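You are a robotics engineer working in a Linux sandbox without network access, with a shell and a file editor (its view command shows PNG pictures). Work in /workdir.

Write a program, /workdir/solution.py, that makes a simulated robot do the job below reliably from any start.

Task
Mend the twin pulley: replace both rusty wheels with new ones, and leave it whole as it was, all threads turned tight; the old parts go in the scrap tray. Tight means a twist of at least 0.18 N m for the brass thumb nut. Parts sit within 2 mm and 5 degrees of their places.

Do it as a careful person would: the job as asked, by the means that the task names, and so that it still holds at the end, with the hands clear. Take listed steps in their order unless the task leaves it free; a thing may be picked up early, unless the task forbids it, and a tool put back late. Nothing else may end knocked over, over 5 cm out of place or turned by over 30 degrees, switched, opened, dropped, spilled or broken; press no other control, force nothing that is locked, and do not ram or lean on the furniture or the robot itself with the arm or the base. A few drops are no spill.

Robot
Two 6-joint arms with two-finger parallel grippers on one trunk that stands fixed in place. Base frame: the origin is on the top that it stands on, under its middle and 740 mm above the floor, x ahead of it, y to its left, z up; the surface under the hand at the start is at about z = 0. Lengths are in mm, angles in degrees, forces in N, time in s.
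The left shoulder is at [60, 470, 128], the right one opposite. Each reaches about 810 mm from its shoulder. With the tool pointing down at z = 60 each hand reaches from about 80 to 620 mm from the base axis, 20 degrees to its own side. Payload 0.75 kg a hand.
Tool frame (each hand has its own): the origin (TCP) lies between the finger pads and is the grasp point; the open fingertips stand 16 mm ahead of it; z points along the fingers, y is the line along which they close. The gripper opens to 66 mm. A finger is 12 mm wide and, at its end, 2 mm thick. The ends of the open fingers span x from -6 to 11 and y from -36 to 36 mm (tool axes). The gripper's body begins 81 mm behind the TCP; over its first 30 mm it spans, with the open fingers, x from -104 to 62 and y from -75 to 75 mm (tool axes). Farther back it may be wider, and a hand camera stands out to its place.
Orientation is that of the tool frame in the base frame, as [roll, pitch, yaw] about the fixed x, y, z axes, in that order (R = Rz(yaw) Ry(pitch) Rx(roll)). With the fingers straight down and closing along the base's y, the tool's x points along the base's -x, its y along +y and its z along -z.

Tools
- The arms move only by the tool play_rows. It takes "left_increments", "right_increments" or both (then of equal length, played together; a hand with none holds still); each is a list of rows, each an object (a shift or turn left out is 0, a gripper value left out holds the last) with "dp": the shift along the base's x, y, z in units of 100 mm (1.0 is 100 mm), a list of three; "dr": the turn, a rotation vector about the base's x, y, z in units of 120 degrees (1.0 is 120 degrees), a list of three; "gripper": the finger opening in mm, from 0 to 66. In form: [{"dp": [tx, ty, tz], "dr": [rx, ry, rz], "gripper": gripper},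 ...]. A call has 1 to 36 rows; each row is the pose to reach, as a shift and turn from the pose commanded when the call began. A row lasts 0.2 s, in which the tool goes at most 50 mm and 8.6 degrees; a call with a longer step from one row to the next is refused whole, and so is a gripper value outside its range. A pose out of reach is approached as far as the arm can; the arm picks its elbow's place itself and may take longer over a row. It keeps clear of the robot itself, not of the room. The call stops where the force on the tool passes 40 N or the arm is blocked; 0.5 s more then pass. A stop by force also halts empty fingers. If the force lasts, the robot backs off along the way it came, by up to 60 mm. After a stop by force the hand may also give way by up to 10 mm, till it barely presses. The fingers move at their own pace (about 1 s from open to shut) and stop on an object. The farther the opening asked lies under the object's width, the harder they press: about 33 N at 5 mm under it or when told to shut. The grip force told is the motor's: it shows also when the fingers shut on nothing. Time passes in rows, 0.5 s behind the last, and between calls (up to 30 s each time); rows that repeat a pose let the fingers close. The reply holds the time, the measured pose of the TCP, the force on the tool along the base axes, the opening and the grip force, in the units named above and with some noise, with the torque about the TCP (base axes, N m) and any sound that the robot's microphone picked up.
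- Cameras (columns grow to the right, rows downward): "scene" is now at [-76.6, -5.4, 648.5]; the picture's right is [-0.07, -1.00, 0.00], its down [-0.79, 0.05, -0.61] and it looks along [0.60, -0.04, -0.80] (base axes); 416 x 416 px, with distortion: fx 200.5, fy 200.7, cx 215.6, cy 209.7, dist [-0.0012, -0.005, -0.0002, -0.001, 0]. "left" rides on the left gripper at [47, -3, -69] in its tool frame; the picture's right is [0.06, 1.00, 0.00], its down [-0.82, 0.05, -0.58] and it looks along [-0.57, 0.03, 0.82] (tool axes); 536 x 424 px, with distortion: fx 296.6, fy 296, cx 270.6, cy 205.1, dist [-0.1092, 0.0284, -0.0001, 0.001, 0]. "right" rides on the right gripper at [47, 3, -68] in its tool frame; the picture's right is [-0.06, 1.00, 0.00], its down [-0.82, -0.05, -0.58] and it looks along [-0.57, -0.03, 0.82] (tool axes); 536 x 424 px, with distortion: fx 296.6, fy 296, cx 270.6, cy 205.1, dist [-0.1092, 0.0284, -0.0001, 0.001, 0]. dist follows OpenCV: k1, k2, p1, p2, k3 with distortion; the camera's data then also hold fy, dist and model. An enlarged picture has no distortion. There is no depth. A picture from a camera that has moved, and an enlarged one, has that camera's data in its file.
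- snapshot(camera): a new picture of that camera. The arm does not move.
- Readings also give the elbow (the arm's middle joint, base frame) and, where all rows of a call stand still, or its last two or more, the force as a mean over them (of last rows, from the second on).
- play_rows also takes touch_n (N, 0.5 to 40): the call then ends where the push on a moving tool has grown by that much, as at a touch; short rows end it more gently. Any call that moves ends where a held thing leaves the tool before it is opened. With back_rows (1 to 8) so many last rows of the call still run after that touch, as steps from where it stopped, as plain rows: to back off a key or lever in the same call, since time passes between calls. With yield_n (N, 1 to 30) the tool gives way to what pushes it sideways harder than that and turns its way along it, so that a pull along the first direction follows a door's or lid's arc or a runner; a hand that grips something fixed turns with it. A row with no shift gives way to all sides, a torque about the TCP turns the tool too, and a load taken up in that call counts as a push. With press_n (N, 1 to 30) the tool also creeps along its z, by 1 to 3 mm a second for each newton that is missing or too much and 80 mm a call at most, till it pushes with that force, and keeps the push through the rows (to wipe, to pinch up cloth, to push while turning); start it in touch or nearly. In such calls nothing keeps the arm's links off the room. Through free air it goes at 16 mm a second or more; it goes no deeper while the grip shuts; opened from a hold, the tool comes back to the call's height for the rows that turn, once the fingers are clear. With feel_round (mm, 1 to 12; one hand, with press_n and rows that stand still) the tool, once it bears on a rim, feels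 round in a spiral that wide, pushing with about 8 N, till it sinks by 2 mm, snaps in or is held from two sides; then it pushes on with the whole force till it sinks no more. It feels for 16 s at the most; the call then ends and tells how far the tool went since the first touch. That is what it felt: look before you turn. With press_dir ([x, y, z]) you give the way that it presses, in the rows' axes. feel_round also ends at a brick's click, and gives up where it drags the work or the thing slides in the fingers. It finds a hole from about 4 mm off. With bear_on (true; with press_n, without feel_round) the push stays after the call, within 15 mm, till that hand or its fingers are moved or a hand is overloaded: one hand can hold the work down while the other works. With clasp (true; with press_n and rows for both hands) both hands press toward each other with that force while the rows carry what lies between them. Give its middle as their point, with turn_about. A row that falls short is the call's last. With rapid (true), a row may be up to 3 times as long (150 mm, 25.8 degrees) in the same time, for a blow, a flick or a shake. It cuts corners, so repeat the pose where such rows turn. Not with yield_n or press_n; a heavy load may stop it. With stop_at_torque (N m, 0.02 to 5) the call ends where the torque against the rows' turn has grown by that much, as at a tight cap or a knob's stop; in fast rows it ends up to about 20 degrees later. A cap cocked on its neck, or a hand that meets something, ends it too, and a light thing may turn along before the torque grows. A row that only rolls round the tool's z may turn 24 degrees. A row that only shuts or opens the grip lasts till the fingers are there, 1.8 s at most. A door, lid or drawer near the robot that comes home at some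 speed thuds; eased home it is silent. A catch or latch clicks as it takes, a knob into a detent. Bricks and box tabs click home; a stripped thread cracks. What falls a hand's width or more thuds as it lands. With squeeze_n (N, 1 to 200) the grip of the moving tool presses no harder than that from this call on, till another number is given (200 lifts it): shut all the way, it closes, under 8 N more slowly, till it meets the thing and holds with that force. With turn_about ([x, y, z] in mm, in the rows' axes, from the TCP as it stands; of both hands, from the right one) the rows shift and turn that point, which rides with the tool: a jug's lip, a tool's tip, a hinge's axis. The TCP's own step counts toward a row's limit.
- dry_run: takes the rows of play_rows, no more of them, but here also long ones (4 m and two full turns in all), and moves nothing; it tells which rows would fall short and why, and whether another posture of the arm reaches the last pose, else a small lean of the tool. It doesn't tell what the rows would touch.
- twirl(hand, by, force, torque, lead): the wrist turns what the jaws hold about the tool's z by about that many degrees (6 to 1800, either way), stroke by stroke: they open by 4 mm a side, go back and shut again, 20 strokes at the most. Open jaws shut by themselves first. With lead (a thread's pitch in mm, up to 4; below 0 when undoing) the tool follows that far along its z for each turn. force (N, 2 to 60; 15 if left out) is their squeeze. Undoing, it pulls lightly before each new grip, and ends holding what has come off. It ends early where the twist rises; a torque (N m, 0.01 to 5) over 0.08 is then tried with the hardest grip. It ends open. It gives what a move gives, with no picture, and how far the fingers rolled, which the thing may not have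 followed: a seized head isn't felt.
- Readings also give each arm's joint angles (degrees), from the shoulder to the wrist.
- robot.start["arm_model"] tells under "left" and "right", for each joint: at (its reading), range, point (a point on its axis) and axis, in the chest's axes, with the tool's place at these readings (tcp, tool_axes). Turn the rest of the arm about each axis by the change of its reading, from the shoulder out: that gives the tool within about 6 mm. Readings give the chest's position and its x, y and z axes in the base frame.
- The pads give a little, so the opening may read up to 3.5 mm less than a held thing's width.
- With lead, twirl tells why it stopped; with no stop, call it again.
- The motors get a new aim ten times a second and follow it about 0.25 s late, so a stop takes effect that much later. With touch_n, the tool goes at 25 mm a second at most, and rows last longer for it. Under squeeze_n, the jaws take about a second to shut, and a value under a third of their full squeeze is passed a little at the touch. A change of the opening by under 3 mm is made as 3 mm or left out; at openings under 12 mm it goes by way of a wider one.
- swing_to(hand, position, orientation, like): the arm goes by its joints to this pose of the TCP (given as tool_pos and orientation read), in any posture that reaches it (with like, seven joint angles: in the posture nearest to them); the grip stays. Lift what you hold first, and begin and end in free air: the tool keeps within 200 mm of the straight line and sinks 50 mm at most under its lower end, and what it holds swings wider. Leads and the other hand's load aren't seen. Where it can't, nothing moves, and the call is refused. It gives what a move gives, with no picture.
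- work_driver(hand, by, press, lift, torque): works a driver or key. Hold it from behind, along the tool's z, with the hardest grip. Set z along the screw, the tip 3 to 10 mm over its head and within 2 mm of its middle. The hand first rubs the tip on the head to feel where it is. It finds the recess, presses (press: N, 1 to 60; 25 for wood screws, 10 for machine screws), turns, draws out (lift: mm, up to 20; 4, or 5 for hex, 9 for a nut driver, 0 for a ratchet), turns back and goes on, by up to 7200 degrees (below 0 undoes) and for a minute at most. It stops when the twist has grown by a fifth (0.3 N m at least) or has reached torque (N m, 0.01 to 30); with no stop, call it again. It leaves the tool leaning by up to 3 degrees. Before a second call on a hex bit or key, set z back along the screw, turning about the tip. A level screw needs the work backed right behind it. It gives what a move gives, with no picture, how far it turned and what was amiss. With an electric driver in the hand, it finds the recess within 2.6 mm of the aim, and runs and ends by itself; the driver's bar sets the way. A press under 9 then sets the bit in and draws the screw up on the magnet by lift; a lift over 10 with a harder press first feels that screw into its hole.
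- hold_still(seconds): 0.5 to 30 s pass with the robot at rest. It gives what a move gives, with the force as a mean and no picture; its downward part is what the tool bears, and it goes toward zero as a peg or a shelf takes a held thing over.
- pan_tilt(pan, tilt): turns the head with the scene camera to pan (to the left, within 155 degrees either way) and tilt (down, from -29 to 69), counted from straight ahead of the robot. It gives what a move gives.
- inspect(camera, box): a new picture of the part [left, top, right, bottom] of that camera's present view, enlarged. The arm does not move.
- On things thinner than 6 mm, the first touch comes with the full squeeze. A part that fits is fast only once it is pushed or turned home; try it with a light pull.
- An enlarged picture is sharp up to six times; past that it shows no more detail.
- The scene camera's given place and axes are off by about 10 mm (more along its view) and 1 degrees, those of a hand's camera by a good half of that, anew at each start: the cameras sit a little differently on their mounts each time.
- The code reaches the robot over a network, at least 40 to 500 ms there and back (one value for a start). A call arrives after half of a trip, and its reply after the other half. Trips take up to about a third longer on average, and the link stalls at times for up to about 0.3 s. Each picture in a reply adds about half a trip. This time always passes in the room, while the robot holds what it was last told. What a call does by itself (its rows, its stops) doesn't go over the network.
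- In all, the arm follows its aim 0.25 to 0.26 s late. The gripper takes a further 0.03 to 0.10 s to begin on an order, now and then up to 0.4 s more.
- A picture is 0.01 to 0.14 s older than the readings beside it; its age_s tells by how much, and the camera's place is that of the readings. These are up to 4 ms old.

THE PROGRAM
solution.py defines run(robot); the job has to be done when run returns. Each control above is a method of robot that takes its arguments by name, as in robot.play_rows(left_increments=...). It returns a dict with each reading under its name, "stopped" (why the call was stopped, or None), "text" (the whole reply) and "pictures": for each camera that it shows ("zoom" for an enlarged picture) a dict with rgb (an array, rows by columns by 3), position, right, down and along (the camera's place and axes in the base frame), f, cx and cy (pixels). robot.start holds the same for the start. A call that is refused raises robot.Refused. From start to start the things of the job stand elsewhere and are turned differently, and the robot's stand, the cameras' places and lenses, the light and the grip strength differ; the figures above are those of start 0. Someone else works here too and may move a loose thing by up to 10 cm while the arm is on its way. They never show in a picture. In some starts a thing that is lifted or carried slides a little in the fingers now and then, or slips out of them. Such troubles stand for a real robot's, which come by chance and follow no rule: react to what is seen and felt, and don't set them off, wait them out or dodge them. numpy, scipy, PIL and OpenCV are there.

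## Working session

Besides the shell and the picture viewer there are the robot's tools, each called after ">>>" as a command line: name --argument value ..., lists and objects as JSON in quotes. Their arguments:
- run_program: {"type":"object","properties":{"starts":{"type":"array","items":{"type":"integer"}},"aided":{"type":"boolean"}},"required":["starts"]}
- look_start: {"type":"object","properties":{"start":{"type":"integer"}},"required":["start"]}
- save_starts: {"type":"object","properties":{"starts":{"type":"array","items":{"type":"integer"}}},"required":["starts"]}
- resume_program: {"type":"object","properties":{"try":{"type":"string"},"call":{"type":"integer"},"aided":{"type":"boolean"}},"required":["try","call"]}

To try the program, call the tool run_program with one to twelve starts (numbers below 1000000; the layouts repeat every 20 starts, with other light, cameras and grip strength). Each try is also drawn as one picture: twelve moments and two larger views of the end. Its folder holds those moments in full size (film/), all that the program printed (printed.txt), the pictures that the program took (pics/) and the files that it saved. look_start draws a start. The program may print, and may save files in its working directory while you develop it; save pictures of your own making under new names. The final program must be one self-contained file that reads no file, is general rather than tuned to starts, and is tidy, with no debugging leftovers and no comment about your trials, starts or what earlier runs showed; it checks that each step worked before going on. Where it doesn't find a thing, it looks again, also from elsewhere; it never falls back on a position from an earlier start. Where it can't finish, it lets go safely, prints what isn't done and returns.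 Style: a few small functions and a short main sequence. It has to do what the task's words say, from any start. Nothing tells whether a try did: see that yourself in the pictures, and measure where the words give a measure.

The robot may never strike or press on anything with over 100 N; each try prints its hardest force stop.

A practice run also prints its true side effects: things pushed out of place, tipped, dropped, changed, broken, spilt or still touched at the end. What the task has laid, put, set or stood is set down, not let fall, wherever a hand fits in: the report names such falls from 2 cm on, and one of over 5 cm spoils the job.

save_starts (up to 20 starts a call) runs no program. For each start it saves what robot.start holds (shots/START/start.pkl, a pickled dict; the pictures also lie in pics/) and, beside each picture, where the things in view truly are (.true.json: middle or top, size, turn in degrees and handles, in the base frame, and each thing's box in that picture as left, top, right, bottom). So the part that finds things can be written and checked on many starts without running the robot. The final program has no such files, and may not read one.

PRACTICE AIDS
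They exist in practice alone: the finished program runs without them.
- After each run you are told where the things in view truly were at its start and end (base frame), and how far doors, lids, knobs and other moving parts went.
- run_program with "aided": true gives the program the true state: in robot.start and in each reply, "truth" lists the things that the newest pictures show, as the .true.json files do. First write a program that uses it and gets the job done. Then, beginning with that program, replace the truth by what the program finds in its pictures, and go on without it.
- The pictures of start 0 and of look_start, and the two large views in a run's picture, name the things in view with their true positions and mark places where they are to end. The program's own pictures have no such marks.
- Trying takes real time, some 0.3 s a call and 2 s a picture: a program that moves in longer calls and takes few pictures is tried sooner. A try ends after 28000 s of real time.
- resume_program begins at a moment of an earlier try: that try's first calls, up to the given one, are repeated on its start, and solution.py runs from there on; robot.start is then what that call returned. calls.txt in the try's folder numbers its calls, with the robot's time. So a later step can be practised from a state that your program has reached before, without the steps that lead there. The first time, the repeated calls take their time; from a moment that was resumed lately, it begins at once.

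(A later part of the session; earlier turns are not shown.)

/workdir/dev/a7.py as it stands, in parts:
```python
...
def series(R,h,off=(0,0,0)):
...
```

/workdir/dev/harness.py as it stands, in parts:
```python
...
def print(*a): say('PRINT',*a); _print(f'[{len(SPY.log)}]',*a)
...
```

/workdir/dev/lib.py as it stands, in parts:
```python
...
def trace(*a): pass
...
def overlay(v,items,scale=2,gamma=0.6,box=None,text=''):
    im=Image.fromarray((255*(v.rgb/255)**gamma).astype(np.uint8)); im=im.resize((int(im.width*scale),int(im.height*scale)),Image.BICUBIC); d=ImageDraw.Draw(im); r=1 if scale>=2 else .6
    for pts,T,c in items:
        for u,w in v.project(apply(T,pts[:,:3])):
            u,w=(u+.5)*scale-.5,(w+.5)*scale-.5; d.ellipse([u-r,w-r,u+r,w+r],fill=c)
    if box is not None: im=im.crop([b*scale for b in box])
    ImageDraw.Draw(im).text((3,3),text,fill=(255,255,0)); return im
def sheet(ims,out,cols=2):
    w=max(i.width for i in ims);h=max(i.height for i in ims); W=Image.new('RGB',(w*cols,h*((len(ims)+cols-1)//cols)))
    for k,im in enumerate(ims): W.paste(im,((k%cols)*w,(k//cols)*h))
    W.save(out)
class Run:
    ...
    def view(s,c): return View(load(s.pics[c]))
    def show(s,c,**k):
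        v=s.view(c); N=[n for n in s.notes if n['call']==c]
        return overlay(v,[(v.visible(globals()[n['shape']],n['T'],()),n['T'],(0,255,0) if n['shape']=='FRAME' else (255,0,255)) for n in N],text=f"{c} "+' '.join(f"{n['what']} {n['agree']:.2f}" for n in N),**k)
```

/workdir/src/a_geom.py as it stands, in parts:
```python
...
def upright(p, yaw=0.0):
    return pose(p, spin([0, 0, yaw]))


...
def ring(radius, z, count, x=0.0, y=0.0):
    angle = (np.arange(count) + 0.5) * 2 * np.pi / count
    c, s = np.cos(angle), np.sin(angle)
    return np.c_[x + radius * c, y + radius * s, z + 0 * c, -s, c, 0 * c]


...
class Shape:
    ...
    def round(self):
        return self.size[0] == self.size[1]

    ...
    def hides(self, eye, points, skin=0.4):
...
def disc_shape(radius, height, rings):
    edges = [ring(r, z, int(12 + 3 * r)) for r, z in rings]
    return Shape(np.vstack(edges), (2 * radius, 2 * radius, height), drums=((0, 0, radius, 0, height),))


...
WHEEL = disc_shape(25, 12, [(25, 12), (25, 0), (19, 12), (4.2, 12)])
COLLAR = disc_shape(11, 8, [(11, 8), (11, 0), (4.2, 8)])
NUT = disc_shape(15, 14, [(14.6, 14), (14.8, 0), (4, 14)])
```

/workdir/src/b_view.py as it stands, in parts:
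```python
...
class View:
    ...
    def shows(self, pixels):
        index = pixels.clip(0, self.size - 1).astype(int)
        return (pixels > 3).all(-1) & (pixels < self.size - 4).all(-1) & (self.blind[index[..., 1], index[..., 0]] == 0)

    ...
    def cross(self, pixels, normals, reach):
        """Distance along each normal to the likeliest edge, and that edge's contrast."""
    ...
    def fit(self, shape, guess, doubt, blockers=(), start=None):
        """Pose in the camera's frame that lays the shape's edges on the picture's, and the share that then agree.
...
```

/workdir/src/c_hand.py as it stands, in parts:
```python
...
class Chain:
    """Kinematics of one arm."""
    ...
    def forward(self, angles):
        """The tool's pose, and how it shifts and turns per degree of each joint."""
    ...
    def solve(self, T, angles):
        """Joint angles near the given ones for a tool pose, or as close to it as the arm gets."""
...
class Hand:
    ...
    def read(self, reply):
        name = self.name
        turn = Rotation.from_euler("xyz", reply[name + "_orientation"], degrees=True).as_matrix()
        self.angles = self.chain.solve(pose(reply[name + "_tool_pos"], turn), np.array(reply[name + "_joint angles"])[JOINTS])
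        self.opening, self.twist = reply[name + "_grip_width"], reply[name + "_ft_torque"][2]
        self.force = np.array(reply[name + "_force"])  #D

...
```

```bash
cd /workdir && cat > dev/a8.py <<'E'
__name__='x'; exec(open('/workdir/dev/a7.py').read())
D=[]
for run in sys.argv[1:]:
    R=Run(run)
    for h in('left','right'):
        if any(n=='swing_to' or n=='twirl' for n,k,r in R.log): continue
        S=series(R,h)
        if len(S)>30: D.append((run,h,Chain(R.start,h),S))
def evaluate(band0,rule,gain=0,slope=(0,0),sagslope=0,verbose=False,thr=0.15):
    E=[];J=[]
    for run,h,ch,S in D:
        scale=np.ones(6); sag=None; lastway=np.zeros(6); lastfree=False
        for s in S:
            def B(r): return scale*(band0+np.array([0,slope[0],slope[1],0,0,0])*(r-400)/100)
            if sag is None: sag=s['q0']-s['qb']; rprev=s['r']
            band=B(s['r']); sag=sag+np.array([0,sagslope,0,0,0,0])*(s['r']-rprev)/100; rprev=s['r']
            q=s['qb'].copy(); way=np.zeros(6)
            for c in s['path']:
                n=np.clip(q,c-sag-band,c-sag+band); way=np.where(abs(n-q)>1e-6,np.sign(n-q),way); q=n
            free=norm(s['F'])<4.5 and not s['stopped'] and s['r']<555
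            Tb,jac=ch.forward(s['qb']); dist=norm(s['T'][:3,3]-Tb[:3,3]); cm=abs(s['path'][-1]-s['q0'])
            if free and lastfree and dist<45 and cm[:3].max()>0.05 and cm[5]<20:
                E.append(jac[:3]@(s['q']-q)); J.append(s['q']-q)
            lead=s['path'][-1]-s['q']-sag
            if s['stopped']: sag=np.zeros(6)+np.array([0,-.4,0,0,0,0])
            elif free:
                moved=(abs(s['q']-s['qb'])>thr)&(way!=0)
                if rule=='clip': new=lead.clip(-band,band)
                else:
                    if gain and dist<45 and lastfree:
                        rev=moved&(way*lastway<0)
                        scale=np.clip(scale*(1+gain*rev*(way*lead/band-1)/2),.5,1.8); band=B(s['r'])
                    new=np.where(moved,way*band,lead.clip(-band,band))
                    if rule=='half': new=(new+lead.clip(-band,band))/2
                    lastway=np.where(moved,way,lastway)
                sag=sag+lead-new
            lastfree=free
        if verbose: print(run,h,(scale*band0).round(2))
    E=np.array(E);J=np.array(J)
    np.set_printoptions(precision=2)
    print(rule,band0,gain,slope,sagslope,len(E),'xy %.2f z %.2f'%(np.sqrt(np.mean(E[:,:2]**2)*2),np.sqrt(np.mean(E[:,2]**2))),'med %.2f %.2f'%(np.median(norm(E[:,:2],axis=1)),np.median(abs(E[:,2]))),np.sqrt(np.mean(J**2,0)))
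b=np.array([.27,.55,.58,.25,.22,.32])
evaluate(b,'clip'); evaluate(b,'edge'); evaluate(b,'half')
for k in (.6,.8,1.2): evaluate(b*k,'edge'); evaluate(b*k,'clip')
evaluate(b,'edge',slope=(.12,.08)); evaluate(b,'edge',slope=(.12,.08),sagslope=-.3)
evaluate(b,'edge',gain=.4,verbose=True); evaluate(b,'half',gain=.4,slope=(.12,.08))
E
python3 dev/a8.py 012_start101 012_start100 009_start0 007_start1 007_start2 007_start5 008_start0
```

```text
clip [0.27 0.55 0.58 0.25 0.22 0.32] 0 (0, 0) 0 78 xy 1.79 z 3.04 med 1.44 1.57 [0.13 0.35 0.35 0.16 0.29 0.26]
edge [0.27 0.55 0.58 0.25 0.22 0.32] 0 (0, 0) 0 78 xy 1.89 z 2.41 med 1.32 1.33 [0.14 0.28 0.4  0.18 0.34 0.25]
half [0.27 0.55 0.58 0.25 0.22 0.32] 0 (0, 0) 0 78 xy 1.63 z 2.51 med 1.32 1.06 [0.12 0.29 0.34 0.16 0.29 0.24]
edge [0.16 0.33 0.35 0.15 0.13 0.19] 0 (0, 0) 0 78 xy 2.06 z 3.52 med 1.45 1.59 [0.16 0.39 0.34 0.15 0.3  0.25]
clip [0.16 0.33 0.35 0.15 0.13 0.19] 0 (0, 0) 0 78 xy 2.37 z 4.10 med 1.79 1.95 [0.19 0.46 0.39 0.16 0.27 0.28]
edge [0.22 0.44 0.46 0.2  0.18 0.26] 0 (0, 0) 0 78 xy 1.81 z 2.76 med 1.34 1.06 [0.14 0.32 0.34 0.16 0.31 0.24]
clip [0.22 0.44 0.46 0.2  0.18 0.26] 0 (0, 0) 0 78 xy 2.00 z 3.34 med 1.59 1.88 [0.16 0.4  0.35 0.15 0.27 0.27]
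edge [0.32 0.66 0.7  0.3  0.26 0.38] 0 (0, 0) 0 78 xy 2.38 z 2.40 med 1.58 1.44 [0.19 0.26 0.46 0.21 0.36 0.27]
clip [0.32 0.66 0.7  0.3  0.26 0.38] 0 (0, 0) 0 78 xy 1.79 z 2.99 med 1.43 1.42 [0.12 0.3  0.4  0.18 0.3  0.27]
edge [0.27 0.55 0.58 0.25 0.22 0.32] 0 (0.12, 0.08) 0 78 xy 1.98 z 2.28 med 1.37 1.33 [0.14 0.25 0.44 0.18 0.34 0.25]
edge [0.27 0.55 0.58 0.25 0.22 0.32] 0 (0.12, 0.08) -0.3 78 xy 1.98 z 2.29 med 1.37 1.35 [0.14 0.25 0.44 0.18 0.34 0.25]
012_start101 left [0.2  0.56 0.53 0.12 0.16 0.28]
012_start101 right [0.23 0.82 0.57 0.14 0.13 0.31]
edge [0.27 0.55 0.58 0.25 0.22 0.32] 0.4 (0, 0) 0 78 xy 2.00 z 2.40 med 1.49 1.32 [0.17 0.28 0.33 0.16 0.3  0.25]
half [0.27 0.55 0.58 0.25 0.22 0.32] 0.4 (0.12, 0.08) 0 78 xy 1.72 z 2.16 med 1.37 1.40 [0.14 0.23 0.33 0.16 0.27 0.25]
```

```bash
cd /workdir && cat > dev/a9.py <<'E'
exec(open('/workdir/dev/lib.py').read())
# edge-strength map over (r,z) for a part seated on the pulley, pooled over pictures
R=Run('012_start101')
def frameT(c): return [n['T'] for n in R.notes if n['call']==c and n['shape']=='FRAME'][0]
def rz(calls,seats,rs,zs,shape):
    M=np.zeros((len(zs),len(rs))); 
    for c,seat in zip(calls,seats):
        v=R.view(c); T=frameT(c)@upright(seat)
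        for i,z in enumerate(zs):
            for j,r in enumerate(rs):
                e=ring(r,z,72); eye=inv(T)[:3,3]
                if z<shape.size[2]-1.2: e=e[(e[:,:2]@eye[:2])/r>r*1.1]
                if not len(e): continue
                p,n=v.trace(T,e); ok=v.shows(p)
                a=cv2.remap(v.tone,(p+.5*n)[None].astype(np.float32),None,cv2.INTER_LINEAR)[0]; b=cv2.remap(v.tone,(p-.5*n)[None].astype(np.float32),None,cv2.INTER_LINEAR)[0]
                M[i,j]+=np.mean(np.sqrt(norm(a-b,axis=1))[ok])/len(calls)
    from scipy.ndimage import maximum_filter
    pk=np.argwhere((M==maximum_filter(M,5))&(M>0.55*M.max()))
    print([(round(rs[j],2),round(zs[i],1),round(M[i,j],2)) for i,j in sorted(pk,key=lambda p:-M[p[0],p[1]])[:7]])
for n in R.notes:
    if n['what'].startswith('measure') : print(n['call'],n['what'],end='; ')
print()
rz([261,316,316],[(0,-40,28),(0,40,28),(0,-40,28)],np.arange(3,26.5,.15),np.arange(-1,13.5,.33),WHEEL)
rz([353,399],[(0,-40,40),(0,40,40)],np.arange(3,12.5,.1),np.arange(-1,9.5,.33),COLLAR)
rz([14,15,17],[(0,0,57)]*3,np.arange(3,16,.1),np.arange(-1,15.5,.33),NUT) if 0 else None
rz([15,17],[(0,0,57)]*2,np.arange(3,16,.1),np.arange(-1,15.5,.33),NUT)
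ims=[R.show(c,scale=3,box=b,gamma=.8) for c,b in ((17,(170,110,370,290)),(182,(150,100,390,300)),(321,(170,110,370,290)),(449,(170,110,370,290)))]
v=R.view(17); ims.append(overlay(v,[],scale=3,box=(170,110,370,290),gamma=.8)); v=R.view(477); ims.append(overlay(v,[],scale=3,box=(170,130,370,310),gamma=.8))
sheet(ims,'dev/m.png',3)
E
python3 dev/a9.py
```

```text
17 measure brass thumb nut; 25 measure brass thumb nut; 33 measure brass thumb nut; 41 measure brass thumb nut; 50 measure brass thumb nut; 57 measure brass thumb nut; 67 measure brass thumb nut; 261 measure new wheel; 316 measure new wheel; 353 measure steel collar; 399 measure steel collar; 435 measure cover plate; 
[]
[(np.float64(10.4), np.float64(6.3), np.float64(4.59)), (np.float64(11.2), np.float64(8.2), np.float64(4.02)), (np.float64(10.5), np.float64(8.6), np.float64(3.71)), (np.float64(8.2), np.float64(1.0), np.float64(3.66)), (np.float64(3.5), np.float64(6.6), np.float64(3.31)), (np.float64(10.6), np.float64(-1.0), np.float64(3.04)), (np.float64(11.3), np.float64(0.7), np.float64(2.88))]
[(np.float64(3.0), np.float64(11.9), np.float64(4.19)), (np.float64(4.4), np.float64(14.5), np.float64(3.96)), (np.float64(14.0), np.float64(14.5), np.float64(3.87)), (np.float64(13.4), np.float64(12.5), np.float64(3.65)), (np.float64(15.0), np.float64(13.5), np.float64(3.56)), (np.float64(12.1), np.float64(4.9), np.float64(2.91)), (np.float64(13.3), np.float64(8.6), np.float64(2.91))]
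numpy/_core/fromnumeric.py:3860: RuntimeWarning: Mean of empty slice.
  return _methods._mean(a, axis=axis, dtype=dtype,
numpy/_core/_methods.py:144: RuntimeWarning: invalid value encountered in divide
  ret = ret.dtype.type(ret / rcount)
```

View /workdir/dev/m.png

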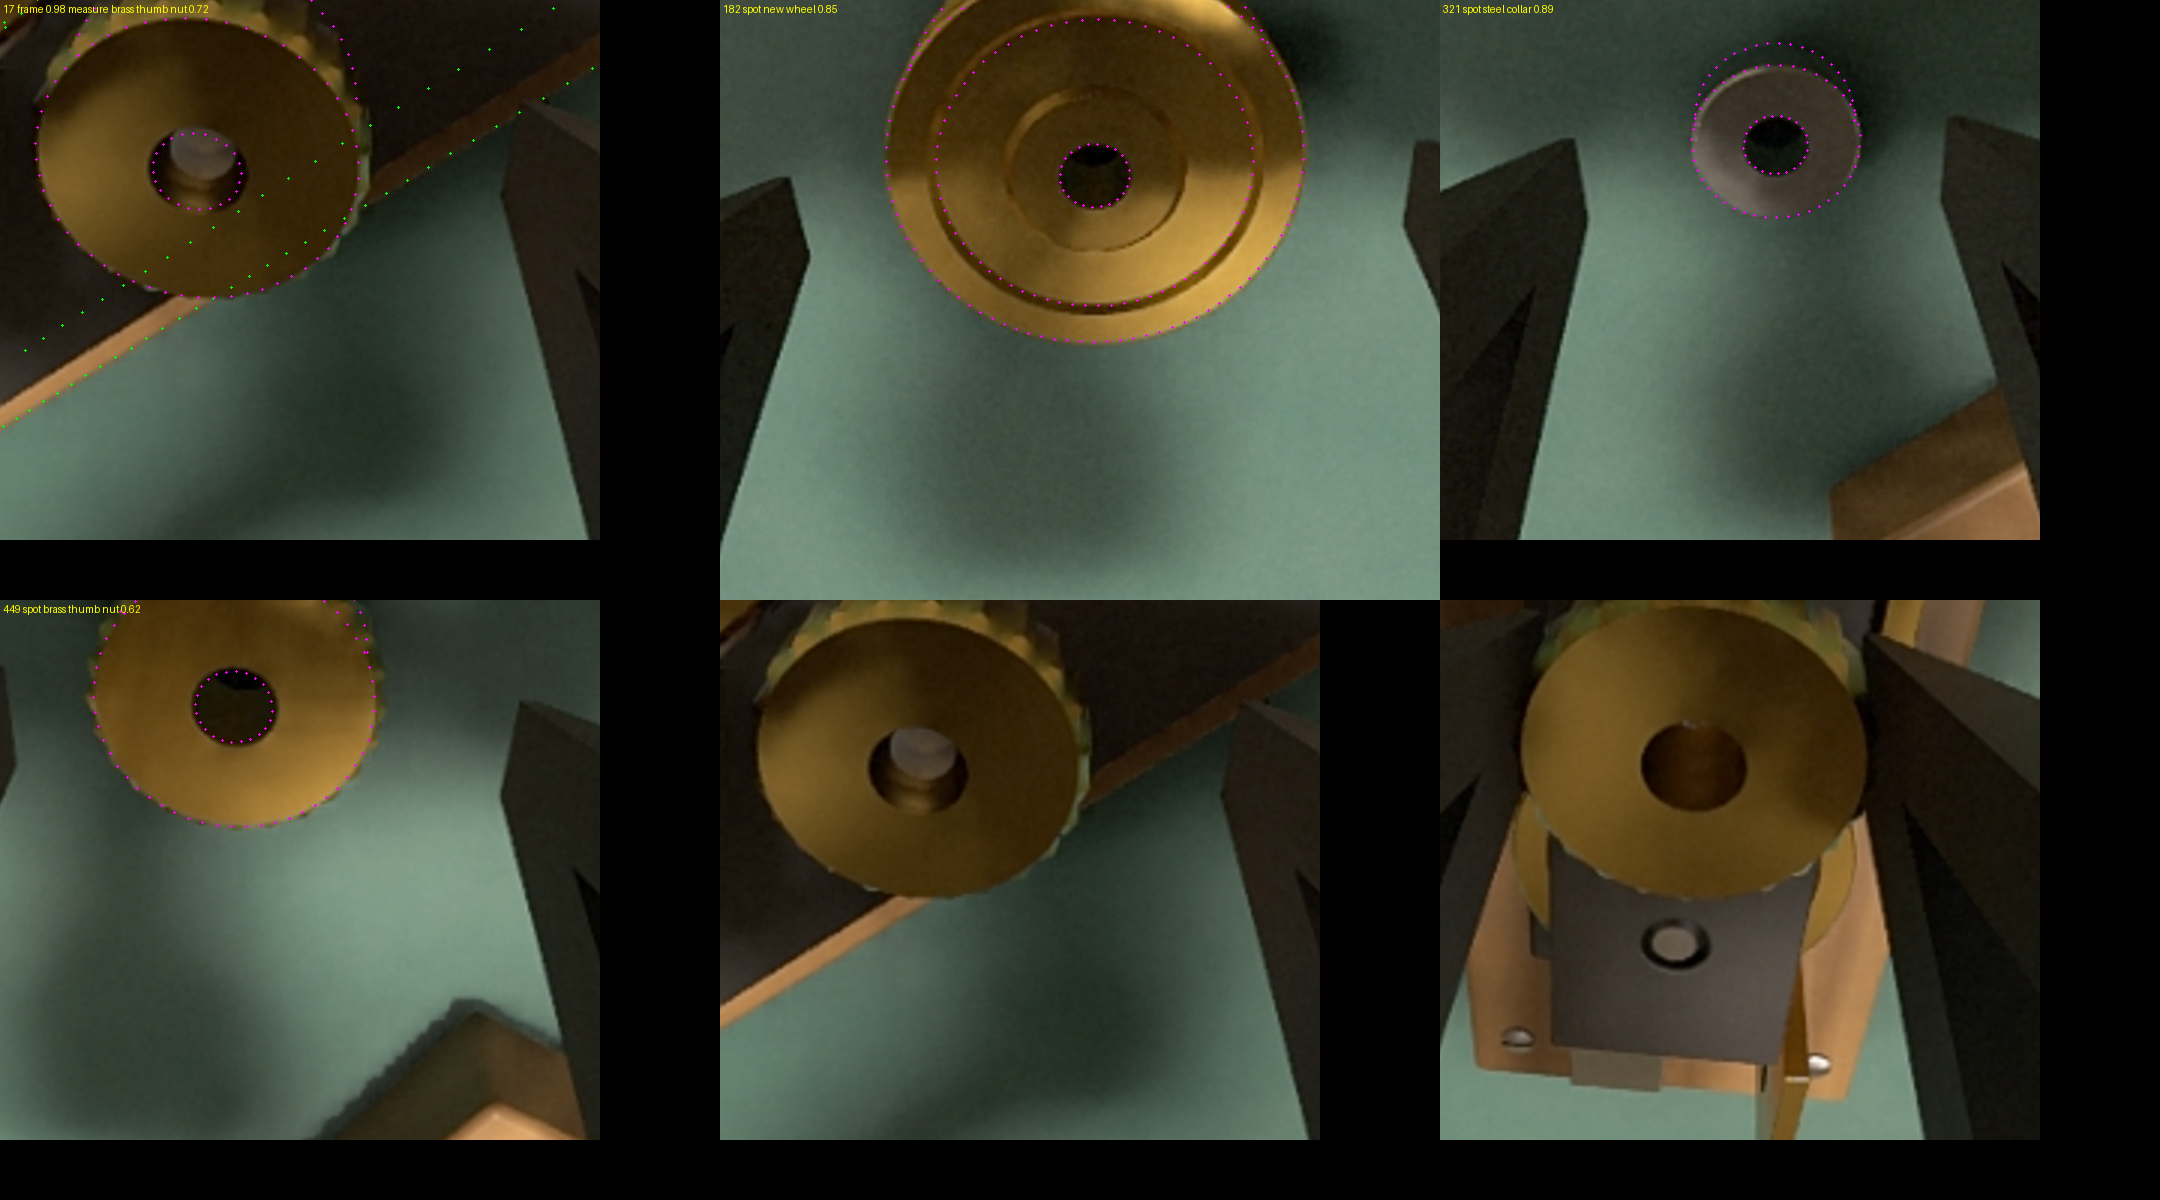

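```bash
cd /workdir && cat > dev/a9.py <<'E'
exec(open('/workdir/dev/lib.py').read())
import warnings; warnings.simplefilter('ignore')
def ringfit(R,c,seat,r,z,shape,blk=()):
    v=R.view(c); F=[n['T'] for n in R.notes if n['call']==c and n['shape']=='FRAME'][0]; T=F@upright(seat)
    for reach in (5,3,2,2):
        e=ring(r,z,120); eye=inv(T)[:3,3]
        keep=~shape.hides(eye,e[:,:3]*[1.02 if r>10 and z<5 else 1,1.02 if r>10 and z<5 else 1,1]+[0,0,0],1.0) if z<5 else np.ones(120,bool)
        for s,p in blk: keep&=~s.hides(eye+np.array(seat)-p,e[:,:3]+np.array(seat)-p,-0.7)
        p,n=v.trace(T,e); keep&=v.shows(p)
        if keep.sum()<20: return None
        g,k=v.cross(p[keep],n[keep],reach)
        J=np.stack([((v.trace(T,ring(r+a,z+b,120))[0]-p)*n).sum(1)[keep]/.01 for a,b in((.01,0),(0,.01))],1); s=np.zeros(2)
        for w in (2,1,.6,.6):
            W=(k/10).clip(0,1)/(1+((g-J@s)/w)**2); s=np.linalg.solve(J.T*W@J+.1*np.eye(2),J.T*W@g)
        r+=s[0]; z+=s[1]
    return round(r,2),round(z,1),round(float(np.mean((abs(g-J@s)<.7)&(k>3))),2),int(np.median(k))
R=Run('012_start101')
def fr(lo,hi): return [n['call'] for n in R.notes if lo<=n['call']<=hi and n['shape']=='FRAME']
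for name,cs,seat,rings,shape in (('rusty',fr(135,144),(0,-40,28),[(25,12),(20,12),(10.5,12),(25,0)],WHEEL),('rusty',fr(157,165),(0,40,28),[(25,12),(20,12),(10.5,12),(25,0)],WHEEL),
   ('new',[261,330],(0,-40,28),[(25,12),(20,12),(10.5,12),(25,0)],WHEEL),('new',[316],(0,40,28),[(25,12),(20,12),(10.5,12),(25,0)],WHEEL),
   ('collar',fr(100,110)+[353],(0,-40,40),[(11,8),(11,0)],COLLAR),('collar',fr(119,127)+[399],(0,40,40),[(11,8),(11,0)],COLLAR),('nut',[15,17],(0,0,57),[(14,14),(4.25,14)],NUT)):
    for c in cs: print(name,c,*[str(tuple(float(x) for x in (ringfit(R,c,seat,r,z,shape) or ()))) for r,z in rings])
E
python3 dev/a9.py
```

```text
rusty 138 (25.54, 10.8, 0.76, 15.0) (20.11, 12.4, 0.83, 13.0) (10.95, 11.5, 0.67, 9.0) (25.36, 6.1, 0.41, 10.0)
rusty 140 (24.91, 12.4, 0.57, 13.0) (20.11, 12.8, 0.56, 12.0) (10.83, 11.6, 0.53, 8.0) (25.31, 3.2, 0.59, 21.0)
rusty 158 (24.68, 13.7, 0.78, 15.0) (19.95, 13.7, 0.78, 14.0) (10.76, 11.9, 0.56, 7.0) (25.26, 6.6, 0.37, 3.0)
rusty 160 (25.08, 12.5, 0.75, 12.0) (20.09, 13.0, 0.72, 8.0) (11.0, 12.0, 0.47, 7.0) (25.29, 3.2, 0.47, 15.0)
new 261 (24.61, 13.3, 0.73, 28.0) (19.91, 13.6, 0.43, 13.0) (10.7, 11.4, 0.58, 16.0) (25.28, 3.4, 0.51, 19.0)
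new 330 (24.39, 13.5, 0.67, 21.0) (19.57, 12.5, 0.49, 20.0) (10.41, 10.4, 0.62, 9.0) (25.3, 8.6, 0.47, 18.0)
new 316 (25.19, 12.0, 0.79, 22.0) (20.09, 12.5, 0.81, 10.0) (10.39, 13.4, 0.62, 17.0) (25.38, 2.4, 0.72, 22.0)
collar 103 (11.14, 7.9, 1.0, 29.0) (11.55, 2.1, 0.41, 12.0)
collar 105 (11.03, 8.7, 1.0, 41.0) (11.49, 3.6, 0.43, 5.0)
collar 353 (11.05, 8.0, 0.76, 17.0) (11.31, 1.2, 0.57, 12.0)
collar 122 (11.02, 8.3, 1.0, 46.0) (11.03, 8.3, 1.0, 46.0)
collar 124 (11.09, 7.9, 0.87, 46.0) (11.53, 3.5, 0.44, 6.0)
collar 399 (10.86, 7.9, 0.72, 17.0) (10.56, -1.2, 0.65, 13.0)
nut 15 (14.03, 13.6, 0.19, 6.0) (4.11, 13.1, 0.23, 33.0)
nut 17 (14.04, 14.7, 0.97, 30.0) (4.34, 14.6, 0.93, 22.0)
```

```bash
cd /workdir && cat > dev/a10.py <<'E'
exec(open('/workdir/dev/lib.py').read())
R=Run('012_start101')
def test(name,what,shapes):
    N=[n for n in R.notes if n['what']==what]
    for sh,label in shapes:
        out=[]
        for n in N:
            v=R.view(n['call']); T,a=v.fit(sh,n['T'],(25,25,8,.5,.5,.1)); out.append((inv(n['T'])[2,3],(inv(T)-inv(n['T']))[2,3],a))
        out=np.array(out); far=out[:,0]>out[:,0].mean()
        print(name,label,'far: dh %.2f agree %.2f'%tuple(out[far,1:].mean(0)),' near: dh %.2f agree %.2f'%tuple(out[~far,1:].mean(0)))
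W=lambda r:(disc_shape(25,12,r),r); C=lambda r:(disc_shape(11,8,r),r); Nn=lambda r:(disc_shape(14,14,r),r)
test('wheel','spot new wheel',[W([(25,12),(25,0),(19,12),(4.2,12)]),W([(25,12)]),W([(25,12),(25,0)]),W([(20,12)]),W([(25,12),(25,0),(20,12),(4.3,12)]),W([(25,12),(25,0),(20,11.7),(10.7,11.7),(4.3,12)])])
test('collar','spot steel collar',[C([(11,8),(11,0),(4.2,8)]),C([(11,8)]),C([(11,8),(4.3,8)])])
test('nut','spot brass thumb nut',[Nn([(14.05,14),(4.3,14)]),Nn([(14.05,14)]),Nn([(4.3,14)])])
sheet([overlay(R.view(c),[],scale=4,box=b,gamma=.7) for c,b in ((182,(190,40,370,220)),(180,(190,110,370,290)))],'dev/m.png',2)
E
python3 dev/a10.py
```

```text
wheel [(25, 12), (25, 0), (19, 12), (4.2, 12)] far: dh 0.06 agree 0.95  near: dh -0.05 agree 0.87
wheel [(25, 12)] far: dh 0.09 agree 0.96  near: dh 0.17 agree 0.93
wheel [(25, 12), (25, 0)] far: dh -0.01 agree 0.90  near: dh -0.23 agree 0.92
wheel [(20, 12)] far: dh 2.61 agree 0.93  near: dh -0.21 agree 0.89
wheel [(25, 12), (25, 0), (20, 12), (4.3, 12)] far: dh -0.30 agree 0.84  near: dh -0.63 agree 0.91
wheel [(25, 12), (25, 0), (20, 11.7), (10.7, 11.7), (4.3, 12)] far: dh 0.86 agree 0.80  near: dh -0.85 agree 0.84
collar [(11, 8), (11, 0), (4.2, 8)] far: dh 0.02 agree 0.86  near: dh -0.03 agree 0.89
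collar [(11, 8)] far: dh -0.03 agree 0.97  near: dh 0.11 agree 0.98
collar [(11, 8), (4.3, 8)] far: dh 0.15 agree 0.95  near: dh -0.10 agree 0.90
nut [(14.05, 14), (4.3, 14)] far: dh -5.65 agree 0.96  near: dh -5.21 agree 0.81
nut [(14.05, 14)] far: dh -5.86 agree 0.94  near: dh -6.45 agree 0.84
nut [(4.3, 14)] far: dh 0.25 agree 1.00  near: dh -2.44 agree 1.00
```

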